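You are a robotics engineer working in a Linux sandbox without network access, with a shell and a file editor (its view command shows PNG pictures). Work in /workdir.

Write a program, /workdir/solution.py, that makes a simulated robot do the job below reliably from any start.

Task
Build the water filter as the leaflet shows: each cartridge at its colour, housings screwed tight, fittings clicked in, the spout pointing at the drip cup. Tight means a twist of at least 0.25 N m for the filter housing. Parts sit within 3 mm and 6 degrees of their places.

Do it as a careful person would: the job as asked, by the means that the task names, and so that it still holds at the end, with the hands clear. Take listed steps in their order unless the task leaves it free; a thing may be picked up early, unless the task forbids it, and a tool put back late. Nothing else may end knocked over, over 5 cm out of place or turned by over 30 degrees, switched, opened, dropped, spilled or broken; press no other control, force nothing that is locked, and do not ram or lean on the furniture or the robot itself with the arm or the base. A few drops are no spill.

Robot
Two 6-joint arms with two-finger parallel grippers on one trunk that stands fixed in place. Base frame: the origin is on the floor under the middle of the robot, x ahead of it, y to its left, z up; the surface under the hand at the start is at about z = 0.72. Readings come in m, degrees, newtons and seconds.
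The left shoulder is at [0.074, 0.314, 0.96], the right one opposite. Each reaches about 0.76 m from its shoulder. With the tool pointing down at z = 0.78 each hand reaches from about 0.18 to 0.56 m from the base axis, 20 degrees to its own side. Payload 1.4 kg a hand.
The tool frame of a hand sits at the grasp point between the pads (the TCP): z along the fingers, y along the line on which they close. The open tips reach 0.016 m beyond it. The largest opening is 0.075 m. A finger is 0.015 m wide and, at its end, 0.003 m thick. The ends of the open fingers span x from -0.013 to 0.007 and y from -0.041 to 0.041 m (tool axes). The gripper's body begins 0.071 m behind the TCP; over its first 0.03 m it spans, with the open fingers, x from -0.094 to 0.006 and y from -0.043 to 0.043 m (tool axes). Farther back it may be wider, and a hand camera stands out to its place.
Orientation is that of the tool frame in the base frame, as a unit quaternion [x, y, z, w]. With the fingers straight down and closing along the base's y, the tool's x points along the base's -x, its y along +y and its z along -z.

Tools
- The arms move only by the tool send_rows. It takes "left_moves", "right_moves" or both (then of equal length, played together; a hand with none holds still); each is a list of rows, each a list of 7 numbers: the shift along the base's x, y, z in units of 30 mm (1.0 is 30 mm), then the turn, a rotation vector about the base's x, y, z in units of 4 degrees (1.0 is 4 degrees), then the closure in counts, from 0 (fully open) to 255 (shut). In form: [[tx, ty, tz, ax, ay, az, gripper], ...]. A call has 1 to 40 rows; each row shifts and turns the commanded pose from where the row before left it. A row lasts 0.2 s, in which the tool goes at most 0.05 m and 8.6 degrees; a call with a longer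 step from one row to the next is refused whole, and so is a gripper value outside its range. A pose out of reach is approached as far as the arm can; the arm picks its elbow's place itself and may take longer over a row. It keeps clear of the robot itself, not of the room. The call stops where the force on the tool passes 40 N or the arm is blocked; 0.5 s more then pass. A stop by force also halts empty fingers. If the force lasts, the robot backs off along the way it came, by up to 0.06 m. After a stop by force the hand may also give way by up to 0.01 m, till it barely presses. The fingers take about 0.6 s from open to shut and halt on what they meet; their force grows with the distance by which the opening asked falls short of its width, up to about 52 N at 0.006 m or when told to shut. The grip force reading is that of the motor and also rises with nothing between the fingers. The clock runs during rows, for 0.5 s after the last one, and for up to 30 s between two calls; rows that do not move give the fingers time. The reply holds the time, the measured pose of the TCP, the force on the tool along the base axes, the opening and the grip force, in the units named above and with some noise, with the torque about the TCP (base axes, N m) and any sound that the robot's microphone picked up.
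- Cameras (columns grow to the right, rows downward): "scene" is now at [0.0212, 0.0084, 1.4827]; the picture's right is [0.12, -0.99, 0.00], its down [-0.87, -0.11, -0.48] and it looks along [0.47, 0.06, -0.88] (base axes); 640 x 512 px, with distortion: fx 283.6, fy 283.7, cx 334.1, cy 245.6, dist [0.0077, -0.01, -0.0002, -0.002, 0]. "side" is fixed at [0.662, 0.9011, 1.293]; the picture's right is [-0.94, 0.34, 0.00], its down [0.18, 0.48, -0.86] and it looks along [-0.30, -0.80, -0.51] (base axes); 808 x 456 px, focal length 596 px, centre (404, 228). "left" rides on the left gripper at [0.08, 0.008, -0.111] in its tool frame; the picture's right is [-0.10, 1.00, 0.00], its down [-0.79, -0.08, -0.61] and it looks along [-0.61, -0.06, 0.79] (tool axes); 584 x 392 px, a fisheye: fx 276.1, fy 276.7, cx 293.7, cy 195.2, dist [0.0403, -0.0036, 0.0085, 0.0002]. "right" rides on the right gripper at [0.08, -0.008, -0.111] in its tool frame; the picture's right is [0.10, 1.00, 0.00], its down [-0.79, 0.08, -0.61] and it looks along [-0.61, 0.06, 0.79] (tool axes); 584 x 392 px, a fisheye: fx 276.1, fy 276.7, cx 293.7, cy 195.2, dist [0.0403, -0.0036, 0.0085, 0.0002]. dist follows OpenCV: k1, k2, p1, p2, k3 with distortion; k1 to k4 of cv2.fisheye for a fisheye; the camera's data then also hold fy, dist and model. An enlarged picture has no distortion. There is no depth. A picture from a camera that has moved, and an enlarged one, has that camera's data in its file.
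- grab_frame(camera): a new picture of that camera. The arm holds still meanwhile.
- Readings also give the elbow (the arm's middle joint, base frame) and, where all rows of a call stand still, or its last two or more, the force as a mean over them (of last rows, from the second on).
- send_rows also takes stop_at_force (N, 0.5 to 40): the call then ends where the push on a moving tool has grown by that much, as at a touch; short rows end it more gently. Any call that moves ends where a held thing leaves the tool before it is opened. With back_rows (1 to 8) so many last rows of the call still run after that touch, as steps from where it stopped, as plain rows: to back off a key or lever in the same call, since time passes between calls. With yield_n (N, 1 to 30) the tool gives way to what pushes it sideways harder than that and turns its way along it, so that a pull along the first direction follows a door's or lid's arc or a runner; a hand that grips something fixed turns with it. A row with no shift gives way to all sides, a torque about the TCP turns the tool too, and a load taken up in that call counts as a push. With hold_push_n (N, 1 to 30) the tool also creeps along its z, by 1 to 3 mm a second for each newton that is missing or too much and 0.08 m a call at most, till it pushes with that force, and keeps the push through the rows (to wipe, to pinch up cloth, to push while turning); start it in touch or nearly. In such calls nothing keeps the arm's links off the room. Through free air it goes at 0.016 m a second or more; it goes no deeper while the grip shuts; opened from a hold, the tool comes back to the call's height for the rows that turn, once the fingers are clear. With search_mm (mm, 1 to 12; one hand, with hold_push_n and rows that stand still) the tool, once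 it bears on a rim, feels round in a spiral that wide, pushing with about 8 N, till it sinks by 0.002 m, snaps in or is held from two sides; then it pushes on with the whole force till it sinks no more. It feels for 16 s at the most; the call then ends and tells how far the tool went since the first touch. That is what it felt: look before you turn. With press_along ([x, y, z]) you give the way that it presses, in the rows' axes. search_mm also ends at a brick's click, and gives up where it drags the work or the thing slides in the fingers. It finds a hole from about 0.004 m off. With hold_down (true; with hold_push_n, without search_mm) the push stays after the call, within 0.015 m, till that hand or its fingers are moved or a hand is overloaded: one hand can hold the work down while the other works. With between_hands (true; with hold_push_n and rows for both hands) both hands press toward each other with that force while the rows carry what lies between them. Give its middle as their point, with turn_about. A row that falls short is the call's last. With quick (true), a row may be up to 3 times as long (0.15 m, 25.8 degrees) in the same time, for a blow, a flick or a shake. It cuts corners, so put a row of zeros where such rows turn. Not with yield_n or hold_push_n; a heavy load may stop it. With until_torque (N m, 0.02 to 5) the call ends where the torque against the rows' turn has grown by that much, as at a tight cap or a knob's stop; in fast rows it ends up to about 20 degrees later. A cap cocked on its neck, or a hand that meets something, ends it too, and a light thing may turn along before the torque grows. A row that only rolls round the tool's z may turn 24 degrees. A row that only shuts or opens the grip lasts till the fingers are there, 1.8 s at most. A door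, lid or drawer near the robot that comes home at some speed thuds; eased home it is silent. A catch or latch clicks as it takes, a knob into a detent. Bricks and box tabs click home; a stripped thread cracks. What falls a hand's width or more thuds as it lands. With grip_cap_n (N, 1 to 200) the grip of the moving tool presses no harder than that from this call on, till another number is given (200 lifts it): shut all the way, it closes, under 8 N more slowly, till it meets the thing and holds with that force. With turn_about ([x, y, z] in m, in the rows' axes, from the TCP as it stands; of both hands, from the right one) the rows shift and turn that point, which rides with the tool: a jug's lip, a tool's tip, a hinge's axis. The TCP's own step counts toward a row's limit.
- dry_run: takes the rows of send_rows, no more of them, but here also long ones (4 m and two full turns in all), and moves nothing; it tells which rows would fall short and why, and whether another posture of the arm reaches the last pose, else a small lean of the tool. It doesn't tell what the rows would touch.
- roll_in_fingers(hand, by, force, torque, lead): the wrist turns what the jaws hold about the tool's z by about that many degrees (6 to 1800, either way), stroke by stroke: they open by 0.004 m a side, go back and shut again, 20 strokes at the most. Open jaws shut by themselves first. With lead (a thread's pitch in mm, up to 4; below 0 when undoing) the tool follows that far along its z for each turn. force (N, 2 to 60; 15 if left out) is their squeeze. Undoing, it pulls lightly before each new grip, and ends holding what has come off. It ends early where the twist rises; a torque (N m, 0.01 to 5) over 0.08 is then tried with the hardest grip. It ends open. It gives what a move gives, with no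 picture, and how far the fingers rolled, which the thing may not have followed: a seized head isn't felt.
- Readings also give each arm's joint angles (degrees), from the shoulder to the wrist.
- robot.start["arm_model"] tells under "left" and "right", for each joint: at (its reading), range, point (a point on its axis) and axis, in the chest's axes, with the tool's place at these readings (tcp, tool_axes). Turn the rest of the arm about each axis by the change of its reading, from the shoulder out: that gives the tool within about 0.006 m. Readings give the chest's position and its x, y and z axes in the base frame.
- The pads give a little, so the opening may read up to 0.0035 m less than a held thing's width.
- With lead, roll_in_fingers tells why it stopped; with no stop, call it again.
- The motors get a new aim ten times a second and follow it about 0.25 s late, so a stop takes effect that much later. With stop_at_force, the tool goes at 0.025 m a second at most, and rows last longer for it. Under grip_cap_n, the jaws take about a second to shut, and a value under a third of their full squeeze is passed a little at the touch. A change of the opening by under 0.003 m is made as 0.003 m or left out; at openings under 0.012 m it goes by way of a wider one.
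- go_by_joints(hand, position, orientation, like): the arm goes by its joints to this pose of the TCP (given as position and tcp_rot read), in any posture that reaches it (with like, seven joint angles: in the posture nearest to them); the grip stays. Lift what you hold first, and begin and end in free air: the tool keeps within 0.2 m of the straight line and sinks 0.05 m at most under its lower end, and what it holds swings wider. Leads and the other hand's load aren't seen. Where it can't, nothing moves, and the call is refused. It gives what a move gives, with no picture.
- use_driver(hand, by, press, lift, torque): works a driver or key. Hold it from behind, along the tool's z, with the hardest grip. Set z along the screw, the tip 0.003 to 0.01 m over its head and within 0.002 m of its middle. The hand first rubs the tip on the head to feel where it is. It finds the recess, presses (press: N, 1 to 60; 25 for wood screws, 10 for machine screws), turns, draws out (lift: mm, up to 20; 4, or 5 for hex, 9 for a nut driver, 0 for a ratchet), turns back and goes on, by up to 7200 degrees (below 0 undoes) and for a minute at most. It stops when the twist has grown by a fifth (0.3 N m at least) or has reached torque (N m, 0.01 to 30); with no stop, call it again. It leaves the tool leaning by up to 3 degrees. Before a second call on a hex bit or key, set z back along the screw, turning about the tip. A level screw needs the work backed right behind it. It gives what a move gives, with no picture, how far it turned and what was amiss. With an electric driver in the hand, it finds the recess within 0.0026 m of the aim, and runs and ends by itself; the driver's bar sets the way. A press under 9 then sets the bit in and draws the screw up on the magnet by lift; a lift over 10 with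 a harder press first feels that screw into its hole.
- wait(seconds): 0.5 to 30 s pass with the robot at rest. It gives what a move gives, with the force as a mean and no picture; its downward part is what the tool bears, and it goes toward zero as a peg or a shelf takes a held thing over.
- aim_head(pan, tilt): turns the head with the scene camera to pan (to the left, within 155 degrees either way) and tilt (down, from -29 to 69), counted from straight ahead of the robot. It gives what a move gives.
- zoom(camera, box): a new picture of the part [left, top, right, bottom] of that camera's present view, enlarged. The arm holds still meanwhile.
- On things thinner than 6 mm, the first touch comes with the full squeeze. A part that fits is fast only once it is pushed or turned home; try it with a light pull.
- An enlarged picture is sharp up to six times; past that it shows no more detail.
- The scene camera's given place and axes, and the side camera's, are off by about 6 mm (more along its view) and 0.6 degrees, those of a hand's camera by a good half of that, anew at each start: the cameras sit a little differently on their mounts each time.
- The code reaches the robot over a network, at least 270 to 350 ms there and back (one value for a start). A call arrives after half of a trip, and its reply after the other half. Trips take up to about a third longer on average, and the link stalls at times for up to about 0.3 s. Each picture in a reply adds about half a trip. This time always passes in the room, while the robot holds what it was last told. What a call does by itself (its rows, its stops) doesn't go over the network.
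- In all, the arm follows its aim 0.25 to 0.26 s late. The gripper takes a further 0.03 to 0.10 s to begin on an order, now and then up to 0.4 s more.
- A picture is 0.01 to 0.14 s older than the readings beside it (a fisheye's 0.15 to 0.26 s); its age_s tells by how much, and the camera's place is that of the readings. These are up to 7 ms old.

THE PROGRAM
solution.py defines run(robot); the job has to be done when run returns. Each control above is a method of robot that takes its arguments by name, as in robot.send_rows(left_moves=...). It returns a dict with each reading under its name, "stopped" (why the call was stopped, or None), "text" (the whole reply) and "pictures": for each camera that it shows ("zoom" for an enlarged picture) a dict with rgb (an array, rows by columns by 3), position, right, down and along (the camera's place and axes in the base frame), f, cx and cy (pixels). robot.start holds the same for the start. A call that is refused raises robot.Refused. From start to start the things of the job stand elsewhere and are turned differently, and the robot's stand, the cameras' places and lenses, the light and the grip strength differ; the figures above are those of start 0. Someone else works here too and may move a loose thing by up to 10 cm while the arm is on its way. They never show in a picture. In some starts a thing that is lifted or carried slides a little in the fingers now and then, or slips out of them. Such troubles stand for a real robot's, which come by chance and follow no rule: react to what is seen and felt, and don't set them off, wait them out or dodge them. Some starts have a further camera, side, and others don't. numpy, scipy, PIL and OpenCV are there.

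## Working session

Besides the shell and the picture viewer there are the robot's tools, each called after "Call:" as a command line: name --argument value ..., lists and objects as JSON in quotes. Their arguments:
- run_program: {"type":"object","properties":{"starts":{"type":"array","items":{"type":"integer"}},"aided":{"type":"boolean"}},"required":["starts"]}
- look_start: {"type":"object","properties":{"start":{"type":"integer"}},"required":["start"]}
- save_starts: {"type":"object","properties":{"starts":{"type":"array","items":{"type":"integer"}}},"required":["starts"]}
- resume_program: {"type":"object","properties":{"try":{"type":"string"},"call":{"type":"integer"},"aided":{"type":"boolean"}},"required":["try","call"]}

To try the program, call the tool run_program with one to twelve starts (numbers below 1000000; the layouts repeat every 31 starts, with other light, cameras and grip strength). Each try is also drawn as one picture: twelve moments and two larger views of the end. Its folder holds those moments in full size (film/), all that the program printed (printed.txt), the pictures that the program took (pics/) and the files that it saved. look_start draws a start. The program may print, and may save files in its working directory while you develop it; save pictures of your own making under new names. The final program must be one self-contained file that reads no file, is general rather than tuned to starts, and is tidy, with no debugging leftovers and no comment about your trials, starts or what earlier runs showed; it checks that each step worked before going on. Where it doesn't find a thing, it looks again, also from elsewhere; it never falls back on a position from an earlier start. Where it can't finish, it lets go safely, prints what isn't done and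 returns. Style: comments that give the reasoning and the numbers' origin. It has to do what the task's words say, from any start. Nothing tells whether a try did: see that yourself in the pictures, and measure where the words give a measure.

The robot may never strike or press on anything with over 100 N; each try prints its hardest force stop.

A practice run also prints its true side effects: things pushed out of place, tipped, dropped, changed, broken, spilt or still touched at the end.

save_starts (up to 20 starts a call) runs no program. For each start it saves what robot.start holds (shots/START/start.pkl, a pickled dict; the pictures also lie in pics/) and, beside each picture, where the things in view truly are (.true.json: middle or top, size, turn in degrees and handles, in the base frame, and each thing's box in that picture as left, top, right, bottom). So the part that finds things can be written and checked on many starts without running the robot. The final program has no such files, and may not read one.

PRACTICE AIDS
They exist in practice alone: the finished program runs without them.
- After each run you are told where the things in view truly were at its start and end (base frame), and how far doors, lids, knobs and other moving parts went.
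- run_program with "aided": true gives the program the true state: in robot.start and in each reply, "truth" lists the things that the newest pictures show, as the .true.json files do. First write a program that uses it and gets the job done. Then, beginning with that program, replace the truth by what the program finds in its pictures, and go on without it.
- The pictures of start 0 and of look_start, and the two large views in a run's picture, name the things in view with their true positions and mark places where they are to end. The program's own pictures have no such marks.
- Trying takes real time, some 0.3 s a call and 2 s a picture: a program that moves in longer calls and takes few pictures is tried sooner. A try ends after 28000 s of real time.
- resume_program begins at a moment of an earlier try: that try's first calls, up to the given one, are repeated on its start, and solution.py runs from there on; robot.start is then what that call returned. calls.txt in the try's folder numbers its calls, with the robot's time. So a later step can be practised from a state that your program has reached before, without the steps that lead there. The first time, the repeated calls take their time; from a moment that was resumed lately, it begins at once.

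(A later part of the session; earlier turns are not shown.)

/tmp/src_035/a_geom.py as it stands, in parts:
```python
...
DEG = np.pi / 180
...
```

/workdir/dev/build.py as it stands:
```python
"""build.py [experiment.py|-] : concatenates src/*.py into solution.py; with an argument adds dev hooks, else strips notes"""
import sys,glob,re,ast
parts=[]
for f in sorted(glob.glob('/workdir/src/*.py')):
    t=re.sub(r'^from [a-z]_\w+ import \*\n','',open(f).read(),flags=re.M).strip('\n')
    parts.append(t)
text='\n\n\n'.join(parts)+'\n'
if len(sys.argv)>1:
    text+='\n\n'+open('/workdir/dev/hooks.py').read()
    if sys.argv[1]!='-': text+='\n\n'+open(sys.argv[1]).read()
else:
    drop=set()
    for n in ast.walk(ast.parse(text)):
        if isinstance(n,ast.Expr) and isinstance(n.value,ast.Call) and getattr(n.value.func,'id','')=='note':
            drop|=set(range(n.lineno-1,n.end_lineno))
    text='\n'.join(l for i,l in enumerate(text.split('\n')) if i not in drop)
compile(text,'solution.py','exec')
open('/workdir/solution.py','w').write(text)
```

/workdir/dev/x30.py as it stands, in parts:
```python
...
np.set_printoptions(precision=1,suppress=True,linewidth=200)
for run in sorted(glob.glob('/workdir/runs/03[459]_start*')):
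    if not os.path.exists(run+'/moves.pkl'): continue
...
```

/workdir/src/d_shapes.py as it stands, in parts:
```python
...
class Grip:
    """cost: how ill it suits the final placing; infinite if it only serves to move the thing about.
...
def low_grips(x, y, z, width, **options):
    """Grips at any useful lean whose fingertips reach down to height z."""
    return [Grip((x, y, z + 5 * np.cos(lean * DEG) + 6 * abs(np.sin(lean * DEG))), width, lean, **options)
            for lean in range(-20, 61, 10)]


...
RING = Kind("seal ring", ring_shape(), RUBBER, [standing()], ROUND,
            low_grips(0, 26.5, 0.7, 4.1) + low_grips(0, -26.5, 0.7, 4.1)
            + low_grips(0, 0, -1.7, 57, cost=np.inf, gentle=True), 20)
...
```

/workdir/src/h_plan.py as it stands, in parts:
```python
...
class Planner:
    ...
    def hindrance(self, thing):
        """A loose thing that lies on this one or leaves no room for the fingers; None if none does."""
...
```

```bash
cd /workdir; ./e <<'E'
sub('d','''def low_grips(x, y, z, width, **options):
    """Grips at any useful lean whose fingertips reach down to height z."""
    return [Grip((x, y, z + 5 * np.cos(lean * DEG) + 6 * abs(np.sin(lean * DEG))), width, lean, **options)
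            for lean in range(-20, 61, 10)]''','''def low_grips(x, y, z, width, cost=0.0, most=60, **options):
    """Grips at any useful lean whose fingertips reach down to height z. Over a lean of `most` they
    suit the final placing less and less."""
    return [Grip((x, y, z + 5 * np.cos(lean * DEG) + 6 * abs(np.sin(lean * DEG))), width, lean,
                 cost=cost + (max(lean - most, 0) / 8) ** 2, **options) for lean in range(-20, 61, 10)]''')
sub('d','''# A ring has to stay round, so it is taken by its wall; across only where a collar bars that.''','''# A ring has to stay round, so it is taken by its wall; across only where a collar bars that. A finger
# that leans much meets the collar's rim before the ring is round it.''')
sub('d','low_grips(0, 26.5, 0.7, 4.1) + low_grips(0, -26.5, 0.7, 4.1)','low_grips(0, 26.5, 0.7, 4.1, most=20) + low_grips(0, -26.5, 0.7, 4.1, most=20)')
sub('k','''            other = self.planner.hindrance(thing)
''','''            wedged = thing.kind is RING and thing.T[2, 2] < np.cos(9 * DEG)     # it is first laid flat
            other = thing if wedged else self.planner.hindrance(thing)
''')
E
grep -n -A16 "^def rested" src/*.py | cut -d- -f3- ; printf 'LIMIT=95\nSAVE_VIEWS=True\n' > exp.py; python3 dev/build.py exp.py; timeout 500 python3 dev/plan.py 0 12 16 2>&1 | tail -20 | cut -c1-250; df -h /workdir | tail -1
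```

```text
src/g_find.py:96:def rested(kind, T):
    """A pose set square on the table or the rack, unless it is too far from that to be a reading's error."""
    for rest in kind.rests:
        axis, centre = T[:3, 2], apply(T, kind.shape.centre)
        square = unit(axis * [1, 1, 0]) * norm(rest[:2, 2]) + Z * rest[2, 2]
        if axis @ square > np.cos(6 * DEG):
            level = turned(T, swing(axis, square), centre)
            for height in TABLE + rest[2, 3] + np.array([0, RACK_TOP]) * MM:
                if abs(height - level[2, 3]) < 5.5 * MM:
                    return shifted(level, Z * (height - level[2, 3]))
    return T


def about_centre(shape, T, shift, turn):
    """Covariance of a pose whose shape may have shifted, and turned about its middle."""
    M = about(T[:3, 3], apply(T, shape.centre))
    return M @ spread(np.multiply(shift, MM), np.multiply(turn, DEG)) @ M.T
0 cpu 12 rows 2978 ring:0.7l9 ring:0.8l0 ring:0.7l10 cart:1.2l30 cart:1.1l30 cart:1.1r31 disc:1.7l5 disc:0.7r6 disc:0.8r5 hous:1.3l31 S1.4r40/119 hous:1.3l31 S1.3l29/130 via hous:1.2l71 hous:1.1l32 S1.2l29/140 cup:2.8l23 grid:2.5l13 via nipp:3.3r35 n
12 cpu 15 rows 3364 ring:0.7r9 ring:0.7l9 ring:0.7r0 cart:1.4l29 cart:1.1r31 cart:1.1r31 disc:0.7l5 disc:0.7r5 disc:0.7r6 hous:1.0l33 S1.1r40/150 hous:1.2l31 S1.2r29/139 hous:1.8l14 S1.1l29/150 via cup:0.5r39 cup:1.3r24 via grid:0.7l9 grid:3.1l16 via
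16 cpu 26 rows 3562 ring:0.8l1 ring:0.8l10 ring:1.0r9 cart:1.2l30 cart:1.1l30 cart:1.7l28 disc:0.8r6 disc:0.7r5 disc:0.7r0 hous:1.1l32 S1.1r40/150 hous:1.2l31 S1.0l10/210 via hous:0.6l51 hous:1.1l32 S1.0l10/210 cup:0.8r23 grid:2.6l10 via knob:2.4r37 
/dev/vda        252G  7.9G   74G  10% /
```

Call:
run_program --starts '[20,21,22,24,25,26,39,47,48,54,73,74]'

```text
start 20: the program ran to its end; ended at 802 s after 494 calls; force stops 0; side effects: none; picture: runs/040_start20/film.png
truly, at the start (base frame, m): water filter base middle [0.463, 0.066, 0.75], turned -88.0 degrees; seal ring middle [0.3, 0.213, 0.734], turned -81.0 degrees; sediment cartridge middle [0.44, 0.33, 0.777], turned -108.0 degrees; spacer disc middle [0.436, -0.125, 0.725], turned -89.0 degrees; seal ring middle [0.314, 0.126, 0.734], turned -81.0 degrees; carbon cartridge middle [0.432, 0.251, 0.777], turned 27.0 degrees; spacer disc middle [0.54, -0.161, 0.725], turned 92.0 degrees; seal ring middle [0.329, 0.04, 0.734], turned -81.0 degrees; ceramic cartridge middle [0.529, 0.253, 0.777], turned -118.0 degrees; spacer disc middle [0.347, -0.347, 0.725], turned 116.0 degrees; drip cup middle [0.297, -0.104, 0.73], turned -86.0 degrees; drip grid middle [0.361, 0.335, 0.733], turned -168.0 degrees; filter housing middle [0.364, 0.441, 0.748], turned -162.0 degrees; filter housing middle [0.502, 0.445, 0.748], turned 60.0 degrees; filter housing middle [0.622, 0.298, 0.748], turned -140.0 degrees; inlet nipple middle [0.362, -0.188, 0.73], turned 12.0 degrees
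truly, at the end (base frame, m): water filter base middle [0.463, 0.066, 0.75], turned -88.0 degrees; seal ring middle [0.3, 0.214, 0.734], turned -81.0 degrees; sediment cartridge middle [0.44, 0.33, 0.777], turned -108.0 degrees; spacer disc middle [0.436, -0.125, 0.725], turned -89.0 degrees; seal ring middle [0.489, -0.022, 0.771], turned 64.0 degrees; carbon cartridge middle [0.432, 0.251, 0.777], turned 27.0 degrees; spacer disc middle [0.54, -0.161, 0.725], turned 92.0 degrees; seal ring middle [0.329, 0.04, 0.734], turned -81.0 degrees; ceramic cartridge middle [0.529, 0.253, 0.777], turned -118.0 degrees; spacer disc middle [0.347, -0.347, 0.725], turned 116.0 degrees; drip cup middle [0.297, -0.104, 0.73], turned -86.0 degrees; drip grid middle [0.361, 0.335, 0.733], turned -168.0 degrees; filter housing middle [0.364, 0.441, 0.748], turned -162.0 degrees; filter housing middle [0.502, 0.445, 0.748], turned 60.0 degrees; filter housing middle [0.622, 0.298, 0.748], turned -140.0 degrees; inlet nipple middle [0.362, -0.188, 0.73], turned 12.0 degrees
Stopped: stopped in row 2 (right hand): the held thing left the tool; the commanded pose is now the measured one
Not done: seal ring, seal ring, seal ring, sediment cartridge, carbon cartridge, ceramic cartridge, spacer disc, spacer disc, spacer disc, housing, housing, housing, drip cup, drip grid, knob, inlet nipple, spout
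calls 494 troubles 9

start 21: the program ran to its end; ended at 2258 s after 990 calls; force stops 0; side effects: none; picture: runs/040_start21/film.png
truly, at the start (base frame, m): water filter base middle [0.459, -0.012, 0.75], turned -86.0 degrees; seal ring middle [0.316, 0.113, 0.734], turned -100.0 degrees; sediment cartridge middle [0.381, 0.21, 0.777], turned -169.0 degrees; spacer disc middle [0.422, -0.395, 0.725], turned 18.0 degrees; seal ring middle [0.301, 0.026, 0.734], turned -100.0 degrees; carbon cartridge middle [0.469, 0.175, 0.777], turned 178.0 degrees; spacer disc middle [0.299, -0.374, 0.725], turned 36.0 degrees; seal ring middle [0.286, -0.061, 0.734], turned -100.0 degrees; ceramic cartridge middle [0.524, 0.193, 0.777], turned -83.0 degrees; spacer disc middle [0.656, -0.269, 0.725], turned -6.0 degrees; drip cup middle [0.316, -0.168, 0.73], turned -86.0 degrees; drip grid middle [0.258, 0.209, 0.733], turned -85.0 degrees; filter housing middle [0.319, 0.269, 0.748], turned -90.0 degrees; filter housing middle [0.409, 0.363, 0.748], turned 135.0 degrees; filter housing middle [0.615, 0.315, 0.748], turned 8.0 degrees; inlet nipple middle [0.233, -0.228, 0.73], turned -103.0 degrees
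truly, at the end (base frame, m): water filter base middle [0.459, -0.012, 0.75], turned -86.0 degrees; seal ring middle [0.482, 0.078, 0.758], turned 176.0 degrees; sediment cartridge middle [0.483, 0.078, 0.813], turned 154.0 degrees; spacer disc middle [0.483, 0.079, 0.866], turned 75.0 degrees; seal ring middle [0.488, -0.01, 0.758], turned 71.0 degrees; carbon cartridge middle [0.488, -0.01, 0.813], turned 139.0 degrees; spacer disc middle [0.489, -0.01, 0.866], turned 154.0 degrees; seal ring middle [0.495, -0.098, 0.758], turned -7.0 degrees; ceramic cartridge middle [0.494, -0.097, 0.813], turned -29.0 degrees; spacer disc middle [0.494, -0.097, 0.866], turned -32.0 degrees; drip cup middle [0.407, 0.022, 0.744], turned -86.0 degrees; drip grid middle [0.407, 0.022, 0.751], turned -86.0 degrees; filter housing middle [0.494, -0.098, 0.825], turned 165.0 degrees; filter housing middle [0.489, -0.01, 0.825], turned -166.0 degrees; filter housing middle [0.483, 0.078, 0.825], turned 180.0 degrees; inlet nipple middle [0.402, 0.097, 0.764], turned 176.0 degrees
The water filter is built.
calls 990 troubles 14

start 22: the program ran to its end; ended at 1953 s after 870 calls; force stops 0; side effects: none; picture: runs/040_start22/film.png
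truly, at the start (base frame, m): water filter base middle [0.473, 0.02, 0.75], turned -81.0 degrees; seal ring middle [0.295, 0.103, 0.734], turned -89.0 degrees; sediment cartridge middle [0.433, 0.214, 0.777], turned -81.0 degrees; spacer disc middle [0.424, -0.174, 0.725], turned -103.0 degrees; seal ring middle [0.297, 0.015, 0.734], turned -89.0 degrees; carbon cartridge middle [0.442, 0.306, 0.777], turned 2.0 degrees; spacer disc middle [0.427, -0.384, 0.725], turned 126.0 degrees; seal ring middle [0.299, -0.072, 0.734], turned -89.0 degrees; ceramic cartridge middle [0.526, 0.211, 0.777], turned 172.0 degrees; spacer disc middle [0.615, -0.312, 0.725], turned 21.0 degrees; drip cup middle [0.274, -0.202, 0.73], turned -72.0 degrees; drip grid middle [0.254, 0.242, 0.733], turned -94.0 degrees; filter housing middle [0.336, 0.367, 0.748], turned -103.0 degrees; filter housing middle [0.473, 0.396, 0.748], turned 162.0 degrees; filter housing middle [0.633, 0.306, 0.748], turned -6.0 degrees; inlet nipple middle [0.463, -0.175, 0.73], turned -41.0 degrees
truly, at the end (base frame, m): water filter base middle [0.473, 0.019, 0.75], turned -81.0 degrees; seal ring middle [0.489, 0.111, 0.758], turned 158.0 degrees; sediment cartridge middle [0.489, 0.111, 0.813], turned -102.0 degrees; spacer disc middle [0.517, -0.063, 0.866], turned -83.0 degrees; seal ring middle [0.502, 0.024, 0.758], turned -17.0 degrees; carbon cartridge middle [0.503, 0.024, 0.813], turned -58.0 degrees; spacer disc middle [0.503, 0.024, 0.866], turned 154.0 degrees; seal ring middle [0.516, -0.063, 0.758], turned 40.0 degrees; ceramic cartridge middle [0.517, -0.063, 0.813], turned 71.0 degrees; spacer disc middle [0.489, 0.111, 0.866], turned 19.0 degrees; drip cup middle [0.418, 0.047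, 0.744], turned 99.0 degrees; drip grid middle [0.418, 0.046, 0.751], turned -81.0 degrees; filter housing middle [0.517, -0.063, 0.825], turned -178.0 degrees; filter housing middle [0.503, 0.024, 0.825], turned 172.0 degrees; filter housing middle [0.489, 0.111, 0.825], turned -168.0 degrees; inlet nipple middle [0.406, 0.122, 0.764], turned 70.0 degrees
The water filter is built.
calls 870 troubles 3

start 24: the program ran to its end; ended at 1884 s after 851 calls; force stops 0; side effects: none; picture: runs/040_start24/film.png
truly, at the start (base frame, m): water filter base middle [0.494, 0.014, 0.75], turned -92.0 degrees; seal ring middle [0.29, 0.152, 0.734], turned -87.0 degrees; sediment cartridge middle [0.367, 0.236, 0.777], turned -39.0 degrees; spacer disc middle [0.358, -0.134, 0.725], turned -97.0 degrees; seal ring middle [0.294, 0.064, 0.734], turned -87.0 degrees; carbon cartridge middle [0.433, 0.234, 0.777], turned -86.0 degrees; spacer disc middle [0.447, -0.406, 0.725], turned 109.0 degrees; seal ring middle [0.298, -0.024, 0.734], turned -87.0 degrees; ceramic cartridge middle [0.527, 0.197, 0.777], turned -95.0 degrees; spacer disc middle [0.61, -0.256, 0.725], turned 8.0 degrees; drip cup middle [0.28, -0.182, 0.73], turned -97.0 degrees; drip grid middle [0.453, 0.394, 0.733], turned -71.0 degrees; filter housing middle [0.326, 0.335, 0.748], turned 2.0 degrees; filter housing middle [0.443, 0.305, 0.785], turned -90.0 degrees; filter housing middle [0.6, 0.316, 0.748], turned 108.0 degrees; inlet nipple middle [0.515, -0.214, 0.73], turned -120.0 degrees
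truly, at the end (base frame, m): water filter base middle [0.493, 0.015, 0.75], turned -92.0 degrees; seal ring middle [0.523, 0.013, 0.758], turned 176.0 degrees; sediment cartridge middle [0.526, 0.102, 0.813], turned -110.0 degrees; spacer disc middle [0.526, 0.103, 0.866], turned -16.0 degrees; seal ring middle [0.526, 0.102, 0.758], turned -142.0 degrees; carbon cartridge middle [0.523, 0.014, 0.813], turned -157.0 degrees; spacer disc middle [0.521, -0.074, 0.866], turned 148.0 degrees; seal ring middle [0.52, -0.075, 0.758], turned -159.0 degrees; ceramic cartridge middle [0.521, -0.074, 0.813], turned 164.0 degrees; spacer disc middle [0.523, 0.014, 0.866], turned -29.0 degrees; drip cup middle [0.445, 0.053, 0.744], turned -92.0 degrees; drip grid middle [0.445, 0.053, 0.751], turned -91.0 degrees; filter housing middle [0.526, 0.102, 0.825], turned 113.0 degrees; filter housing middle [0.523, 0.014, 0.825], turned -147.0 degrees; filter housing middle [0.521, -0.074, 0.825], turned -176.0 degrees; inlet nipple middle [0.446, 0.128, 0.764], turned 102.0 degrees
The water filter is built.
calls 851 troubles 2

start 25: the program ran to its end; ended at 1618 s after 688 calls; force stops 0; side effects: none; picture: runs/040_start25/film.png
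truly, at the start (base frame, m): water filter base middle [0.477, -0.008, 0.75], turned -90.0 degrees; seal ring middle [0.307, 0.109, 0.734], turned -80.0 degrees; sediment cartridge middle [0.34, 0.2, 0.777], turned 96.0 degrees; spacer disc middle [0.271, -0.391, 0.725], turned 123.0 degrees; seal ring middle [0.322, 0.022, 0.734], turned -80.0 degrees; carbon cartridge middle [0.399, 0.231, 0.777], turned -13.0 degrees; spacer disc middle [0.563, -0.236, 0.725], turned -2.0 degrees; seal ring middle [0.337, -0.065, 0.734], turned -80.0 degrees; ceramic cartridge middle [0.534, 0.199, 0.777], turned 161.0 degrees; spacer disc middle [0.478, -0.368, 0.725], turned 163.0 degrees; drip cup middle [0.261, -0.182, 0.73], turned -141.0 degrees; drip grid middle [0.273, 0.281, 0.733], turned -87.0 degrees; filter housing middle [0.352, 0.337, 0.785], turned -86.0 degrees; filter housing middle [0.442, 0.339, 0.748], turned -55.0 degrees; filter housing middle [0.606, 0.343, 0.748], turned -69.0 degrees; inlet nipple middle [0.228, 0.015, 0.73], turned -62.0 degrees
truly, at the end (base frame, m): water filter base middle [0.476, -0.008, 0.75], turned -91.0 degrees; seal ring middle [0.507, 0.08, 0.758], turned 139.0 degrees; sediment cartridge middle [0.506, 0.079, 0.813], turned 66.0 degrees; spacer disc middle [0.506, -0.096, 0.866], turned 35.0 degrees; seal ring middle [0.505, -0.097, 0.758], turned -162.0 degrees; carbon cartridge middle [0.506, -0.008, 0.813], turned -103.0 degrees; spacer disc middle [0.506, 0.08, 0.866], turned -49.0 degrees; seal ring middle [0.507, -0.009, 0.758], turned -64.0 degrees; ceramic cartridge middle [0.505, -0.096, 0.813], turned 84.0 degrees; spacer disc middle [0.506, -0.008, 0.866], turned -179.0 degrees; drip cup middle [0.427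, 0.028, 0.744], turned -91.0 degrees; drip grid middle [0.427, 0.028, 0.751], turned -90.0 degrees; filter housing middle [0.506, -0.008, 0.825], turned -163.0 degrees; filter housing middle [0.505, -0.096, 0.825], turned 165.0 degrees; filter housing middle [0.507, 0.08, 0.825], turned 79.0 degrees; inlet nipple middle [0.427, 0.104, 0.764], turned -169.0 degrees
Stopped: no grip serves for the knob
Not done: knob, spout
calls 688 troubles 10

start 26: the program ran to its end; ended at 633 s after 316 calls; force stops 0; side effects: none; picture: runs/040_start26/film.png
truly, at the start (base frame, m): water filter base middle [0.443, 0.01, 0.75], turned -91.0 degrees; seal ring middle [0.271, 0.11, 0.734], turned -90.0 degrees; sediment cartridge middle [0.335, 0.224, 0.777], turned 180.0 degrees; spacer disc middle [0.518, -0.198, 0.725], turned -82.0 degrees; seal ring middle [0.271, 0.022, 0.734], turned -90.0 degrees; carbon cartridge middle [0.475, 0.208, 0.777], turned -107.0 degrees; spacer disc middle [0.603, -0.369, 0.725], turned 83.0 degrees; seal ring middle [0.27, -0.066, 0.734], turned -90.0 degrees; ceramic cartridge middle [0.548, 0.215, 0.777], turned -1.0 degrees; spacer disc middle [0.613, -0.296, 0.725], turned -109.0 degrees; drip cup middle [0.272, -0.185, 0.73], turned -90.0 degrees; drip grid middle [0.303, 0.339, 0.733], turned -167.0 degrees; filter housing middle [0.411, 0.399, 0.748], turned -20.0 degrees; filter housing middle [0.426, 0.295, 0.785], turned -111.0 degrees; filter housing middle [0.57, 0.376, 0.748], turned 103.0 degrees; inlet nipple middle [0.323, -0.385, 0.73], turned 114.0 degrees
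truly, at the end (base frame, m): water filter base middle [0.443, 0.01, 0.75], turned -91.0 degrees; seal ring middle [0.474, 0.098, 0.758], turned 159.0 degrees; sediment cartridge middle [0.335, 0.224, 0.777], turned 180.0 degrees; spacer disc middle [0.518, -0.198, 0.725], turned -82.0 degrees; seal ring middle [0.471, -0.079, 0.758], turned 45.0 degrees; carbon cartridge middle [0.475, 0.208, 0.777], turned -107.0 degrees; spacer disc middle [0.603, -0.369, 0.725], turned 83.0 degrees; seal ring middle [0.478, 0.01, 0.77], turned -177.0 degrees; ceramic cartridge middle [0.548, 0.215, 0.777], turned -1.0 degrees; spacer disc middle [0.613, -0.296, 0.725], turned -109.0 degrees; drip cup middle [0.272, -0.185, 0.73], turned -90.0 degrees; drip grid middle [0.303, 0.339, 0.733], turned -167.0 degrees; filter housing middle [0.411, 0.399, 0.748], turned -20.0 degrees; filter housing middle [0.426, 0.295, 0.785], turned -111.0 degrees; filter housing middle [0.57, 0.376, 0.748], turned 103.0 degrees; inlet nipple middle [0.323, -0.385, 0.73], turned 114.0 degrees
Stopped: stopped in row 5 (left hand): the held thing left the tool; the commanded pose is now the measured one
Not done: seal ring, sediment cartridge, carbon cartridge, ceramic cartridge, spacer disc, spacer disc, spacer disc, housing, housing, housing, drip cup, drip grid, knob, inlet nipple, spout
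calls 316 troubles 9

start 39: the program ran to its end; ended at 1776 s after 774 calls; force stops 0; side effects: none; picture: runs/040_start39/film.png
truly, at the start (base frame, m): water filter base middle [0.436, 0.059, 0.75], turned -88.0 degrees; seal ring middle [0.268, 0.142, 0.734], turned -88.0 degrees; sediment cartridge middle [0.36, 0.269, 0.777], turned -107.0 degrees; spacer disc middle [0.382, -0.148, 0.725], turned -72.0 degrees; seal ring middle [0.271, 0.054, 0.734], turned -88.0 degrees; carbon cartridge middle [0.429, 0.239, 0.777], turned -93.0 degrees; spacer disc middle [0.304, -0.27, 0.725], turned 22.0 degrees; seal ring middle [0.274, -0.034, 0.734], turned -88.0 degrees; ceramic cartridge middle [0.511, 0.26, 0.777], turned -93.0 degrees; spacer disc middle [0.434, -0.341, 0.725], turned 92.0 degrees; drip cup middle [0.27, -0.133, 0.73], turned -79.0 degrees; drip grid middle [0.277, 0.326, 0.733], turned 176.0 degrees; filter housing middle [0.298, 0.434, 0.748], turned 124.0 degrees; filter housing middle [0.432, 0.404, 0.748], turned -94.0 degrees; filter housing middle [0.547, 0.396, 0.748], turned 69.0 degrees; inlet nipple middle [0.332, -0.034, 0.73], turned 157.0 degrees
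truly, at the end (base frame, m): water filter base middle [0.435, 0.059, 0.75], turned -88.0 degrees; seal ring middle [0.467, -0.027, 0.758], turned 116.0 degrees; sediment cartridge middle [0.462, 0.149, 0.813], turned -174.0 degrees; spacer disc middle [0.467, -0.027, 0.866], turned -8.0 degrees; seal ring middle [0.465, 0.06, 0.758], turned 177.0 degrees; carbon cartridge middle [0.465, 0.061, 0.813], turned -131.0 degrees; spacer disc middle [0.465, 0.061, 0.866], turned 143.0 degrees; seal ring middle [0.461, 0.148, 0.758], turned 153.0 degrees; ceramic cartridge middle [0.468, -0.027, 0.813], turned -133.0 degrees; spacer disc middle [0.462, 0.149, 0.866], turned 136.0 degrees; drip cup middle [0.383, 0.095, 0.744], turned -88.0 degrees; drip grid middle [0.383, 0.095, 0.751], turned 92.0 degrees; filter housing middle [0.465, 0.061, 0.825], turned -178.0 degrees; filter housing middle [0.462, 0.148, 0.825], turned 38.0 degrees; filter housing middle [0.468, -0.027, 0.825], turned -152.0 degrees; inlet nipple middle [0.381, 0.17, 0.764], turned -119.0 degrees
The water filter is built.
calls 774 troubles 3

start 47: the program ran to its end; ended at 2816 s after 1372 calls; force stops 0; side effects: none; picture: runs/040_start47/film.png
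truly, at the start (base frame, m): water filter base middle [0.456, 0.07, 0.75], turned 76.0 degrees; seal ring middle [0.291, 0.156, 0.734], turned -98.0 degrees; sediment cartridge middle [0.36, 0.262, 0.777], turned -94.0 degrees; spacer disc middle [0.515, -0.164, 0.725], turned -152.0 degrees; seal ring middle [0.28, 0.068, 0.734], turned -98.0 degrees; carbon cartridge middle [0.449, 0.288, 0.777], turned 149.0 degrees; spacer disc middle [0.358, -0.343, 0.725], turned -116.0 degrees; seal ring middle [0.268, -0.019, 0.734], turned -98.0 degrees; ceramic cartridge middle [0.66, 0.32, 0.777], turned 15.0 degrees; spacer disc middle [0.273, -0.293, 0.725], turned -92.0 degrees; drip cup middle [0.303, -0.147, 0.73], turned -108.0 degrees; drip grid middle [0.277, 0.293, 0.733], turned -91.0 degrees; filter housing middle [0.359, 0.374, 0.748], turned 94.0 degrees; filter housing middle [0.529, 0.32, 0.785], turned -88.0 degrees; filter housing middle [0.52, 0.433, 0.748], turned 28.0 degrees; inlet nipple middle [0.543, -0.235, 0.73], turned 79.0 degrees
truly, at the end (base frame, m): water filter base middle [0.454, 0.07, 0.75], turned 75.0 degrees; seal ring middle [0.447, 0.163, 0.758], turned 174.0 degrees; sediment cartridge middle [0.403, -0.007, 0.813], turned 142.0 degrees; spacer disc middle [0.447, 0.163, 0.866], turned 149.0 degrees; seal ring middle [0.425, 0.077, 0.758], turned 65.0 degrees; carbon cartridge middle [0.425, 0.078, 0.813], turned 109.0 degrees; spacer disc middle [0.426, 0.078, 0.866], turned -5.0 degrees; seal ring middle [0.404, -0.007, 0.758], turned 79.0 degrees; ceramic cartridge middle [0.447, 0.163, 0.813], turned 0.0 degrees; spacer disc middle [0.403, -0.007, 0.866], turned 93.0 degrees; drip cup middle [0.495, 0.022, 0.744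], turned -105.0 degrees; drip grid middle [0.496, 0.022, 0.751], turned -105.0 degrees; filter housing middle [0.403, -0.007, 0.825], turned -177.0 degrees; filter housing middle [0.425, 0.078, 0.825], turned -83.0 degrees; filter housing middle [0.447, 0.163, 0.825], turned 119.0 degrees; inlet nipple middle [0.474, -0.051, 0.764], turned -129.0 degrees
Stopped: the spout is not found
Not done: spout
calls 1372 troubles 11

start 48: the program ran to its end; ended at 1814 s after 781 calls; force stops 0; side effects: none; picture: runs/040_start48/film.png
truly, at the start (base frame, m): water filter base middle [0.484, -0.049, 0.75], turned -95.0 degrees; seal ring middle [0.318, 0.08, 0.734], turned -97.0 degrees; sediment cartridge middle [0.372, 0.195, 0.777], turned 25.0 degrees; spacer disc middle [0.3, -0.276, 0.725], turned -115.0 degrees; seal ring middle [0.307, -0.007, 0.734], turned -97.0 degrees; carbon cartridge middle [0.558, 0.163, 0.777], turned 176.0 degrees; spacer disc middle [0.499, -0.378, 0.725], turned -89.0 degrees; seal ring middle [0.296, -0.095, 0.734], turned -97.0 degrees; ceramic cartridge middle [0.458, 0.201, 0.777], turned -162.0 degrees; spacer disc middle [0.28, -0.388, 0.725], turned 99.0 degrees; drip cup middle [0.283, -0.19, 0.73], turned -90.0 degrees; drip grid middle [0.289, 0.19, 0.733], turned -97.0 degrees; filter housing middle [0.33, 0.363, 0.748], turned 58.0 degrees; filter housing middle [0.452, 0.35, 0.785], turned -104.0 degrees; filter housing middle [0.648, 0.356, 0.748], turned 142.0 degrees; inlet nipple middle [0.294, -0.268, 0.74], turned 178.0 degrees
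truly, at the end (base frame, m): water filter base middle [0.484, -0.049, 0.75], turned -95.0 degrees; seal ring middle [0.521, 0.035, 0.758], turned 131.0 degrees; sediment cartridge middle [0.522, 0.036, 0.813], turned 0.0 degrees; spacer disc middle [0.506, -0.139, 0.866], turned -163.0 degrees; seal ring middle [0.506, -0.14, 0.758], turned 45.0 degrees; carbon cartridge middle [0.514, -0.052, 0.813], turned -120.0 degrees; spacer disc middle [0.522, 0.035, 0.866], turned -58.0 degrees; seal ring middle [0.514, -0.052, 0.758], turned 125.0 degrees; ceramic cartridge middle [0.506, -0.139, 0.813], turned 143.0 degrees; spacer disc middle [0.514, -0.052, 0.866], turned 22.0 degrees; drip cup middle [0.437, -0.008, 0.744], turned -95.0 degrees; drip grid middle [0.438, -0.009, 0.751], turned -95.0 degrees; filter housing middle [0.506, -0.14, 0.825], turned 168.0 degrees; filter housing middle [0.514, -0.052, 0.825], turned -98.0 degrees; filter housing middle [0.522, 0.036, 0.825], turned 118.0 degrees; inlet nipple middle [0.444, 0.067, 0.764], turned -145.0 degrees
Stopped: no grip serves for the knob
Not done: knob, spout
calls 781 troubles 12

start 54: the program ran to its end; ended at 671 s after 395 calls; force stops 0; side effects: none; picture: runs/040_start54/film.png
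truly, at the start (base frame, m): water filter base middle [0.428, 0.017, 0.75], turned -88.0 degrees; seal ring middle [0.286, 0.092, 0.734], turned -100.0 degrees; sediment cartridge middle [0.286, 0.25, 0.777], turned -95.0 degrees; spacer disc middle [0.458, -0.183, 0.725], turned 46.0 degrees; seal ring middle [0.27, 0.005, 0.734], turned -100.0 degrees; carbon cartridge middle [0.396, 0.202, 0.777], turned 32.0 degrees; spacer disc middle [0.618, -0.323, 0.725], turned -166.0 degrees; seal ring middle [0.254, -0.081, 0.734], turned -100.0 degrees; ceramic cartridge middle [0.465, 0.224, 0.777], turned -85.0 degrees; spacer disc middle [0.541, -0.268, 0.725], turned 13.0 degrees; drip cup middle [0.238, -0.185, 0.73], turned -90.0 degrees; drip grid middle [0.219, 0.174, 0.733], turned -7.0 degrees; filter housing middle [0.397, 0.377, 0.748], turned 14.0 degrees; filter housing middle [0.464, 0.296, 0.785], turned -84.0 degrees; filter housing middle [0.554, 0.364, 0.748], turned 100.0 degrees; inlet nipple middle [0.177, -0.264, 0.73], turned 41.0 degrees
truly, at the end (base frame, m): water filter base middle [0.428, 0.017, 0.75], turned -88.0 degrees; seal ring middle [0.453, 0.112, 0.77], turned -160.0 degrees; sediment cartridge middle [0.286, 0.25, 0.777], turned -95.0 degrees; spacer disc middle [0.458, -0.183, 0.725], turned 46.0 degrees; seal ring middle [0.27, 0.005, 0.734], turned -100.0 degrees; carbon cartridge middle [0.396, 0.202, 0.777], turned 32.0 degrees; spacer disc middle [0.618, -0.323, 0.725], turned -166.0 degrees; seal ring middle [0.254, -0.082, 0.734], turned -100.0 degrees; ceramic cartridge middle [0.465, 0.224, 0.777], turned -85.0 degrees; spacer disc middle [0.541, -0.268, 0.725], turned 13.0 degrees; drip cup middle [0.238, -0.185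, 0.73], turned -90.0 degrees; drip grid middle [0.219, 0.174, 0.733], turned -7.0 degrees; filter housing middle [0.397, 0.377, 0.748], turned 14.0 degrees; filter housing middle [0.464, 0.296, 0.785], turned -84.0 degrees; filter housing middle [0.554, 0.364, 0.748], turned 100.0 degrees; inlet nipple middle [0.177, -0.264, 0.73], turned 41.0 degrees
Stopped: stopped in row 5 (right hand): the held thing left the tool; the commanded pose is now the measured one
Not done: seal ring, seal ring, seal ring, sediment cartridge, carbon cartridge, ceramic cartridge, spacer disc, spacer disc, spacer disc, housing, housing, housing, drip cup, drip grid, knob, inlet nipple, spout
calls 395 troubles 9

start 73: the program ran to its end; ended at 556 s after 298 calls; force stops 0; side effects: none; picture: runs/040_start73/film.png
truly, at the start (base frame, m): water filter base middle [0.463, 0.017, 0.75], turned -90.0 degrees; seal ring middle [0.321, 0.141, 0.734], turned -99.0 degrees; sediment cartridge middle [0.394, 0.23, 0.777], turned -38.0 degrees; spacer disc middle [0.405, -0.195, 0.725], turned -79.0 degrees; seal ring middle [0.306, 0.054, 0.734], turned -99.0 degrees; carbon cartridge middle [0.514, 0.249, 0.777], turned 21.0 degrees; spacer disc middle [0.508, -0.215, 0.725], turned -167.0 degrees; seal ring middle [0.292, -0.033, 0.734], turned -99.0 degrees; ceramic cartridge middle [0.584, 0.264, 0.777], turned 152.0 degrees; spacer disc middle [0.561, -0.304, 0.725], turned 168.0 degrees; drip cup middle [0.307, -0.162, 0.73], turned -92.0 degrees; drip grid middle [0.305, 0.255, 0.733], turned 178.0 degrees; filter housing middle [0.334, 0.381, 0.748], turned -158.0 degrees; filter housing middle [0.479, 0.38, 0.748], turned -130.0 degrees; filter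 housing middle [0.628, 0.362, 0.748], turned -40.0 degrees; inlet nipple middle [0.517, -0.303, 0.732], turned -120.0 degrees
truly, at the end (base frame, m): water filter base middle [0.462, 0.017, 0.75], turned -90.0 degrees; seal ring middle [0.32, 0.139, 0.734], turned -99.0 degrees; sediment cartridge middle [0.394, 0.23, 0.777], turned -38.0 degrees; spacer disc middle [0.405, -0.195, 0.725], turned -79.0 degrees; seal ring middle [0.306, 0.052, 0.734], turned -99.0 degrees; carbon cartridge middle [0.514, 0.249, 0.777], turned 21.0 degrees; spacer disc middle [0.508, -0.215, 0.725], turned -167.0 degrees; seal ring middle [0.496, -0.074, 0.77], turned 36.0 degrees; ceramic cartridge middle [0.584, 0.264, 0.777], turned 152.0 degrees; spacer disc middle [0.561, -0.304, 0.725], turned 168.0 degrees; drip cup middle [0.307, -0.162, 0.73], turned -92.0 degrees; drip grid middle [0.305, 0.255, 0.733], turned 178.0 degrees; filter housing middle [0.334, 0.381, 0.748], turned -158.0 degrees; filter housing middle [0.479, 0.38, 0.748], turned -130.0 degrees; filter housing middle [0.628, 0.362, 0.748], turned -40.0 degrees; inlet nipple middle [0.517, -0.303, 0.732], turned -120.0 degrees
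Stopped: stopped in row 5 (right hand): the held thing left the tool; the commanded pose is now the measured one
Not done: seal ring, seal ring, seal ring, sediment cartridge, carbon cartridge, ceramic cartridge, spacer disc, spacer disc, spacer disc, housing, housing, housing, drip cup, drip grid, knob, inlet nipple, spout
calls 298 troubles 9

start 74: the program ran to its end; ended at 2647 s after 1351 calls; force stops 0; side effects: none; picture: runs/040_start74/film.png
truly, at the start (base frame, m): water filter base middle [0.487, -0.012, 0.75], turned 92.0 degrees; seal ring middle [0.282, 0.09, 0.734], turned -93.0 degrees; sediment cartridge middle [0.354, 0.269, 0.777], turned 175.0 degrees; spacer disc middle [0.358, -0.035, 0.725], turned -81.0 degrees; seal ring middle [0.277, 0.003, 0.734], turned -93.0 degrees; carbon cartridge middle [0.376, 0.194, 0.777], turned -165.0 degrees; spacer disc middle [0.656, -0.336, 0.725], turned 103.0 degrees; seal ring middle [0.272, -0.085, 0.734], turned -93.0 degrees; ceramic cartridge middle [0.48, 0.184, 0.777], turned -3.0 degrees; spacer disc middle [0.47, -0.223, 0.725], turned 120.0 degrees; drip cup middle [0.324, -0.189, 0.73], turned 173.0 degrees; drip grid middle [0.277, 0.205, 0.733], turned -121.0 degrees; filter housing middle [0.302, 0.391, 0.748], turned 99.0 degrees; filter housing middle [0.443, 0.305, 0.785], turned -90.0 degrees; filter housing middle [0.535, 0.308, 0.748], turned 11.0 degrees; inlet nipple middle [0.452, -0.38, 0.73], turned 158.0 degrees
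truly, at the end (base frame, m): water filter base middle [0.487, -0.012, 0.75], turned 92.0 degrees; seal ring middle [0.457, -0.013, 0.758], turned 125.0 degrees; sediment cartridge middle [0.461, -0.101, 0.813], turned 177.0 degrees; spacer disc middle [0.457, -0.013, 0.866], turned -81.0 degrees; seal ring middle [0.455, 0.075, 0.758], turned 142.0 degrees; carbon cartridge middle [0.457, -0.013, 0.813], turned 116.0 degrees; spacer disc middle [0.46, -0.102, 0.866], turned 137.0 degrees; seal ring middle [0.46, -0.101, 0.758], turned 33.0 degrees; ceramic cartridge middle [0.454, 0.075, 0.813], turned -12.0 degrees; spacer disc middle [0.454, 0.075, 0.866], turned -149.0 degrees; drip cup middle [0.538, -0.047, 0.744], turned -88.0 degrees; drip grid middle [0.538, -0.047, 0.751], turned -90.0 degrees; filter housing middle [0.46, -0.101, 0.825], turned 176.0 degrees; filter housing middle [0.457, -0.013, 0.825], turned -64.0 degrees; filter housing middle [0.454, 0.075, 0.825], turned 84.0 degrees; inlet nipple middle [0.541, -0.122, 0.764], turned -108.0 degrees
Stopped: the spout is not found
Not done: spout
calls 1351 troubles 10
```

```bash
cd /workdir; cp -r src /tmp/src_040; for s in 20 26 54 73 21; do echo == $s; grep -E "TROUBLE|PLAN seal|seated seal" runs/040_start$s/notes.txt | cut -c1-120 | awk '{ $2=""; print }' | head -34; done; python3 dev/x30.py 2>/dev/null | head -0; sed -i "s#03\[459\]_start#040_start#" dev/x30.py; python3 dev/x30.py
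```

```text
== 20
#79  PLAN seal ring 0.77 left 9 0
#94  TROUBLE advance stopped in row 9 (left hand): the held thing left the tool; the commanded pose is now the measu
#101  PLAN seal ring 0.22 left 22 9
#110  TROUBLE advance stopped in row 3 (left hand): the held thing left the tool; the commanded pose is now the meas
#116  PLAN seal ring 0.28 right 6 26
#135  PLAN seal ring 1.28 right 13 21
#159  seated seal ring 0.97 90 [ 1.18 4.58 11.98] [ 9.17 22.7 ] -1.94
#159  TROUBLE advance it does not sit as it should
#159  PLAN seal ring 0.35 left 25 6
#172  TROUBLE advance it is not seen in the fingers
#220  PLAN seal ring 0.5 right 25 6
#232  TROUBLE advance it is not seen in the fingers
#315  TROUBLE advance the seal ring is not found
#396  TROUBLE advance the seal ring is not found
#477  TROUBLE advance the seal ring is not found
#481  PLAN seal ring 0.32 right 26 9
#492  TROUBLE advance stopped in row 2 (right hand): the held thing left the tool; the commanded pose is now the mea
== 26
#79  PLAN seal ring 0.71 right 0 0
#102  seated seal ring 1.0 17 [-0.12 -1.2 -1.12] [0.83 0.41] -0.0
#102  PLAN seal ring 0.71 left 9 35
#124  seated seal ring 1.0 29 [ 0.28 -1.07 -1.71] [-1.44 0.64] -0.0
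#124  PLAN seal ring 0.82 right 13 10
#144  seated seal ring 0.95 111 [-0.76 0.83 9.39] [13.8 -3.52] 0.44
#144  TROUBLE advance it does not sit as it should
#144  PLAN seal ring 0.24 left 23 0
#154  TROUBLE advance stopped in row 4 (left hand): the held thing left the tool; the commanded pose is now the meas
#160  PLAN seal ring 0.3 left 19 15
#168  TROUBLE advance stopped in row 8 (left hand): the held thing left the tool; the commanded pose is now the meas
#175  PLAN seal ring 0.31 right 21 18
#187  TROUBLE advance stopped in row 5 (right hand): the held thing left the tool; the commanded pose is now the mea
#193  PLAN seal ring 0.25 left 25 4
#205  TROUBLE advance stopped in row 7 (left hand): the held thing left the tool; the commanded pose is now the meas
#211  PLAN seal ring 0.26 right 23 23
#222  TROUBLE advance stopped in row 5 (right hand): the held thing left the tool; the commanded pose is now the mea
#232  PLAN seal ring 0.27 left 14 8
#241  TROUBLE advance the fingers did not close on it
#247  PLAN seal ring 0.25 right 22 7
#257  TROUBLE advance stopped in row 6 (right hand): the held thing left the tool; the commanded pose is now the mea
#305  PLAN seal ring 0.35 left 23 9
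#313  TROUBLE advance stopped in row 5 (left hand): the held thing left the tool; the commanded pose is now the meas
== 54
#79  PLAN seal ring 0.72 right 9 34
#95  TROUBLE advance stopped in row 6 (right hand): the held thing left the tool; the commanded pose is now the meas
#101  PLAN seal ring 0.23 right 22 7
#113  TROUBLE advance stopped in row 5 (right hand): the held thing left the tool; the commanded pose is now the mea
#119  PLAN seal ring 0.23 left 21 8
#130  TROUBLE advance it is not seen in the fingers
#139  PLAN seal ring 0.3 left 19 8
#147  TROUBLE advance it is not seen in the fingers
#195  PLAN seal ring 0.34 right 26 8
#203  TROUBLE advance stopped in row 5 (right hand): the held thing left the tool; the commanded pose is now the mea
#251  PLAN seal ring 0.31 left 18 28
#259  TROUBLE advance stopped in row 5 (left hand): the held thing left the tool; the commanded pose is now the meas
#265  PLAN seal ring 0.6 right 26 10
#276  TROUBLE advance stopped in row 5 (right hand): the held thing left the tool; the commanded pose is now the mea
#324  PLAN seal ring 0.7 left 18 31
#335  TROUBLE advance stopped in row 5 (left hand): the held thing left the tool; the commanded pose is now the meas
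#383  PLAN seal ring 0.56 right 26 14
#392  TROUBLE advance stopped in row 5 (right hand): the held thing left the tool; the commanded pose is now the mea
== 73
#79  PLAN seal ring 0.63 right 1 35
#101  seated seal ring 0.86 95 [-0.86 0.57 8.08] [ 4.54 15.44] -0.44
#101  TROUBLE advance it does not sit as it should
#101  PLAN seal ring 0.25 right 23 8
#104  TROUBLE advance seen from close by, that grip has no room
#104  PLAN seal ring 0.55 right 18 20
#114  TROUBLE advance stopped in row 1 (right hand): the held thing left the tool; the commanded pose is now the mea
#120  PLAN seal ring 0.25 right 21 20
#129  TROUBLE advance stopped in row 6 (right hand): the held thing left the tool; the commanded pose is now the mea
#177  PLAN seal ring 0.29 right 24 15
#188  TROUBLE advance stopped in row 5 (right hand): the held thing left the tool; the commanded pose is now the mea
#236  PLAN seal ring 0.28 left 22 12
#245  TROUBLE advance stopped in row 5 (left hand): the held thing left the tool; the commanded pose is now the meas
#251  PLAN seal ring 0.23 right 5 11
#264  TROUBLE advance it is not seen in the fingers
#270  PLAN seal ring 0.54 right 23 17
#279  TROUBLE advance stopped in row 5 (right hand): the held thing left the tool; the commanded pose is now the mea
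#285  PLAN seal ring 0.36 right 24 4
#295  TROUBLE advance stopped in row 5 (right hand): the held thing left the tool; the commanded pose is now the mea
== 21
#79  PLAN seal ring 0.7 right 1 35
#101  seated seal ring 0.98 101 [-0.5 -2.04 10.88] [ -0.53 -23.91] -0.12
#101  TROUBLE advance it does not sit as it should
#101  PLAN seal ring 0.22 right 19 9
#110  TROUBLE advance stopped in row 5 (right hand): the held thing left the tool; the commanded pose is now the mea
#116  PLAN seal ring 0.22 right 22 8
#119  TROUBLE advance it is not where it was
#123  PLAN seal ring 0.27 left 23 8
#128  TROUBLE advance it is not where it was
#132  PLAN seal ring 0.37 right 21 11
#142  TROUBLE advance stopped in row 5 (right hand): the held thing left the tool; the commanded pose is now the mea
#148  PLAN seal ring 0.52 right 12 19
#164  PLAN seal ring 1.4 right 1 5
#184  seated seal ring 0.96 51 [ 0.71 0.49 -0.95] [-0.51 -0.13] -0.0
#184  PLAN seal ring 0.66 left 10 35
#194  TROUBLE advance stopped in row 6 (left hand): the held thing left the tool; the commanded pose is now the meas
#199  PLAN seal ring 0.74 left 9 30
#218  seated seal ring 1.0 65 [-0.26 -0.82 -0.54] [0.54 0.1 ] -0.0
#218  PLAN seal ring 0.67 left 10 35
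#238  seated seal ring 0.95 111 [ 0.3 -0.66 9.62] [-4.91 9.06] 0.36
#238  TROUBLE advance it does not sit as it should
#238  PLAN seal ring 0.23 left 24 10
#248  TROUBLE advance stopped in row 7 (left hand): the held thing left the tool; the commanded pose is now the meas
#253  PLAN seal ring 0.3 left 22 4
#261  TROUBLE advance stopped in row 5 (left hand): the held thing left the tool; the commanded pose is now the meas
#267  PLAN seal ring 0.23 right 12 6
#277  TROUBLE advance the fingers did not close on it
#283  PLAN seal ring 0.29 left 20 4
#294  TROUBLE advance stopped in row 5 (left hand): the held thing left the tool; the commanded pose is now the meas
#300  PLAN seal ring 0.34 right 24 19
#310  TROUBLE advance stopped in row 5 (right hand): the held thing left the tool; the commanded pose is now the mea
#316  PLAN seal ring 0.53 right 16 17
#332  PLAN seal ring 2.24 right 0 29
#352  seated seal ring 0.91 65 [ 0.09 -1.22 -1.32] [0.46 0.6 ] -0.0
040_start20 156 at(far,side,z) [-0.9 -5.8] 16.03 lag [ 1.1 -3. ] 1.1 lean 22 op 3.4 WEDGE low side [ -8.2 -23.1][-1.  -4.6]
040_start21 98 at(far,side,z) [-4.   0.3] 14.24 lag [-2.2  0.7] -1.6 lean 16 op 2.7 WEDGE low side [-22.1   9.1][-1.7  1.2]
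040_start21 181 at(far,side,z) [-1.2  0.5] 13.96 lag [ 2.9 -0. ] -1.3 lean 12 op 2.9 
040_start21 215 at(far,side,z) [-0.2  0.1] 15.51 lag [ 1.4 -0. ] 0.8 lean 21 op 2.9 
040_start21 235 at(far,side,z) [0.6 2.9] 15.57 lag [2.  2.1] 0.8 lean 11 op 2.9 WEDGE low side [ 1.9 10.1][-0.2 -0.7]
040_start21 349 at(far,side,z) [-1.   1.5] 13.31 lag [1.1 1.6] -1.2 lean 22 op 3.3 
040_start22 97 at(far,side,z) [-0.9  0.3] 13.27 lag [0.6 1. ] -1.4 lean 13 op 3.9 
040_start22 120 at(far,side,z) [-0.1  0.1] 12.66 lag [0.9 0.6] -1.4 lean 11 op 3.6 
040_start22 256 at(far,side,z) [-0.8 -0.8] 13.71 lag [1.8 0.6] -2.2 lean 23 op 2.7 
040_start24 101 at(far,side,z) [-1.2  0.4] 13.98 lag [0.4 0.4] -0.0 lean 21 op 3.1 
040_start24 145 at(far,side,z) [-0.5 -2. ] 13.44 lag [ 1.7 -0.1] 0.5 lean 25 op 2.7 
040_start24 221 at(far,side,z) [-0.7 -0.4] 13.71 lag [ 2.9 -0.2] -0.6 lean 20 op 2.7 
040_start25 96 at(far,side,z) [-1.  -0.4] 14.56 lag [ 0.4 -0. ] -0.5 lean 8 op 4.0 
040_start25 117 at(far,side,z) [-0.4  1.5] 12.6 lag [1.6 1.8] -0.0 lean 14 op 3.0 
040_start25 161 at(far,side,z) [-1.5 -1.5] 14.71 lag [0.2 0.6] -0.3 lean 26 op 3.6 
040_start26 99 at(far,side,z) [-1.5 -0.9] 14.2 lag [ 0.8 -0.7] 0.4 lean 24 op 3.2 
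040_start26 121 at(far,side,z) [-1.  -0.8] 13.97 lag [ 0.4 -0.5] -0.6 lean 20 op 2.9 
040_start26 141 at(far,side,z) [-1.8 -0.9] 13.46 lag [ 0.3 -0. ] -0.5 lean 23 op 2.9 WEDGE low side [-12.2   7.3][ 0.5 -1. ]
040_start39 97 at(far,side,z) [-1.8  0.6] 13.82 lag [ 0.8 -0.2] 0.4 lean 22 op 2.7 
040_start39 172 at(far,side,z) [-1.3 -1.9] 15.03 lag [0.3 0.2] -0.1 lean 22 op 3.0 
040_start39 193 at(far,side,z) [-1.   2.3] 13.44 lag [0.8 1.8] -0.6 lean 16 op 3.0 
040_start47 103 at(far,side,z) [-1.   0.1] 13.54 lag [ 1.  -0.3] -0.2 lean 13 op 3.2 
040_start47 129 at(far,side,z) [-0.6 -1.7] 14.99 lag [ 2.4 -1.4] 2.6 lean 15 op 3.0 
040_start47 151 at(far,side,z) [-1.2  1.3] 13.35 lag [1.8 0.9] 0.0 lean 21 op 2.8 
040_start48 130 at(far,side,z) [-0.9 -0.5] 11.59 lag [3.2 0.4] -3.2 lean 20 op 2.5 
040_start48 151 at(far,side,z) [0.1 0.9] 12.55 lag [2.3 0.8] -0.6 lean 14 op 3.1 
040_start48 185 at(far,side,z) [-0.7 -0.3] 14.52 lag [ 1.1 -0.1] -0.9 lean 14 op 2.5 
040_start73 98 at(far,side,z) [-2.  -1.1] 13.94 lag [-0.2 -0.8] -1.6 lean 16 op 2.8 WEDGE low side [ 11.9 -10.9][0.9 0.5]
040_start74 103 at(far,side,z) [-0.3  0.2] 12.76 lag [0.9 0.7] -1.8 lean 21 op 3.1 
040_start74 126 at(far,side,z) [-0.5 -0.3] 13.74 lag [3.5 0.4] -1.5 lean 21 op 3.4 
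040_start74 145 at(far,side,z) [-0.7 -0.4] 13.71 lag [ 0.8 -1. ] -0.7 lean 22 op 3.0 
```

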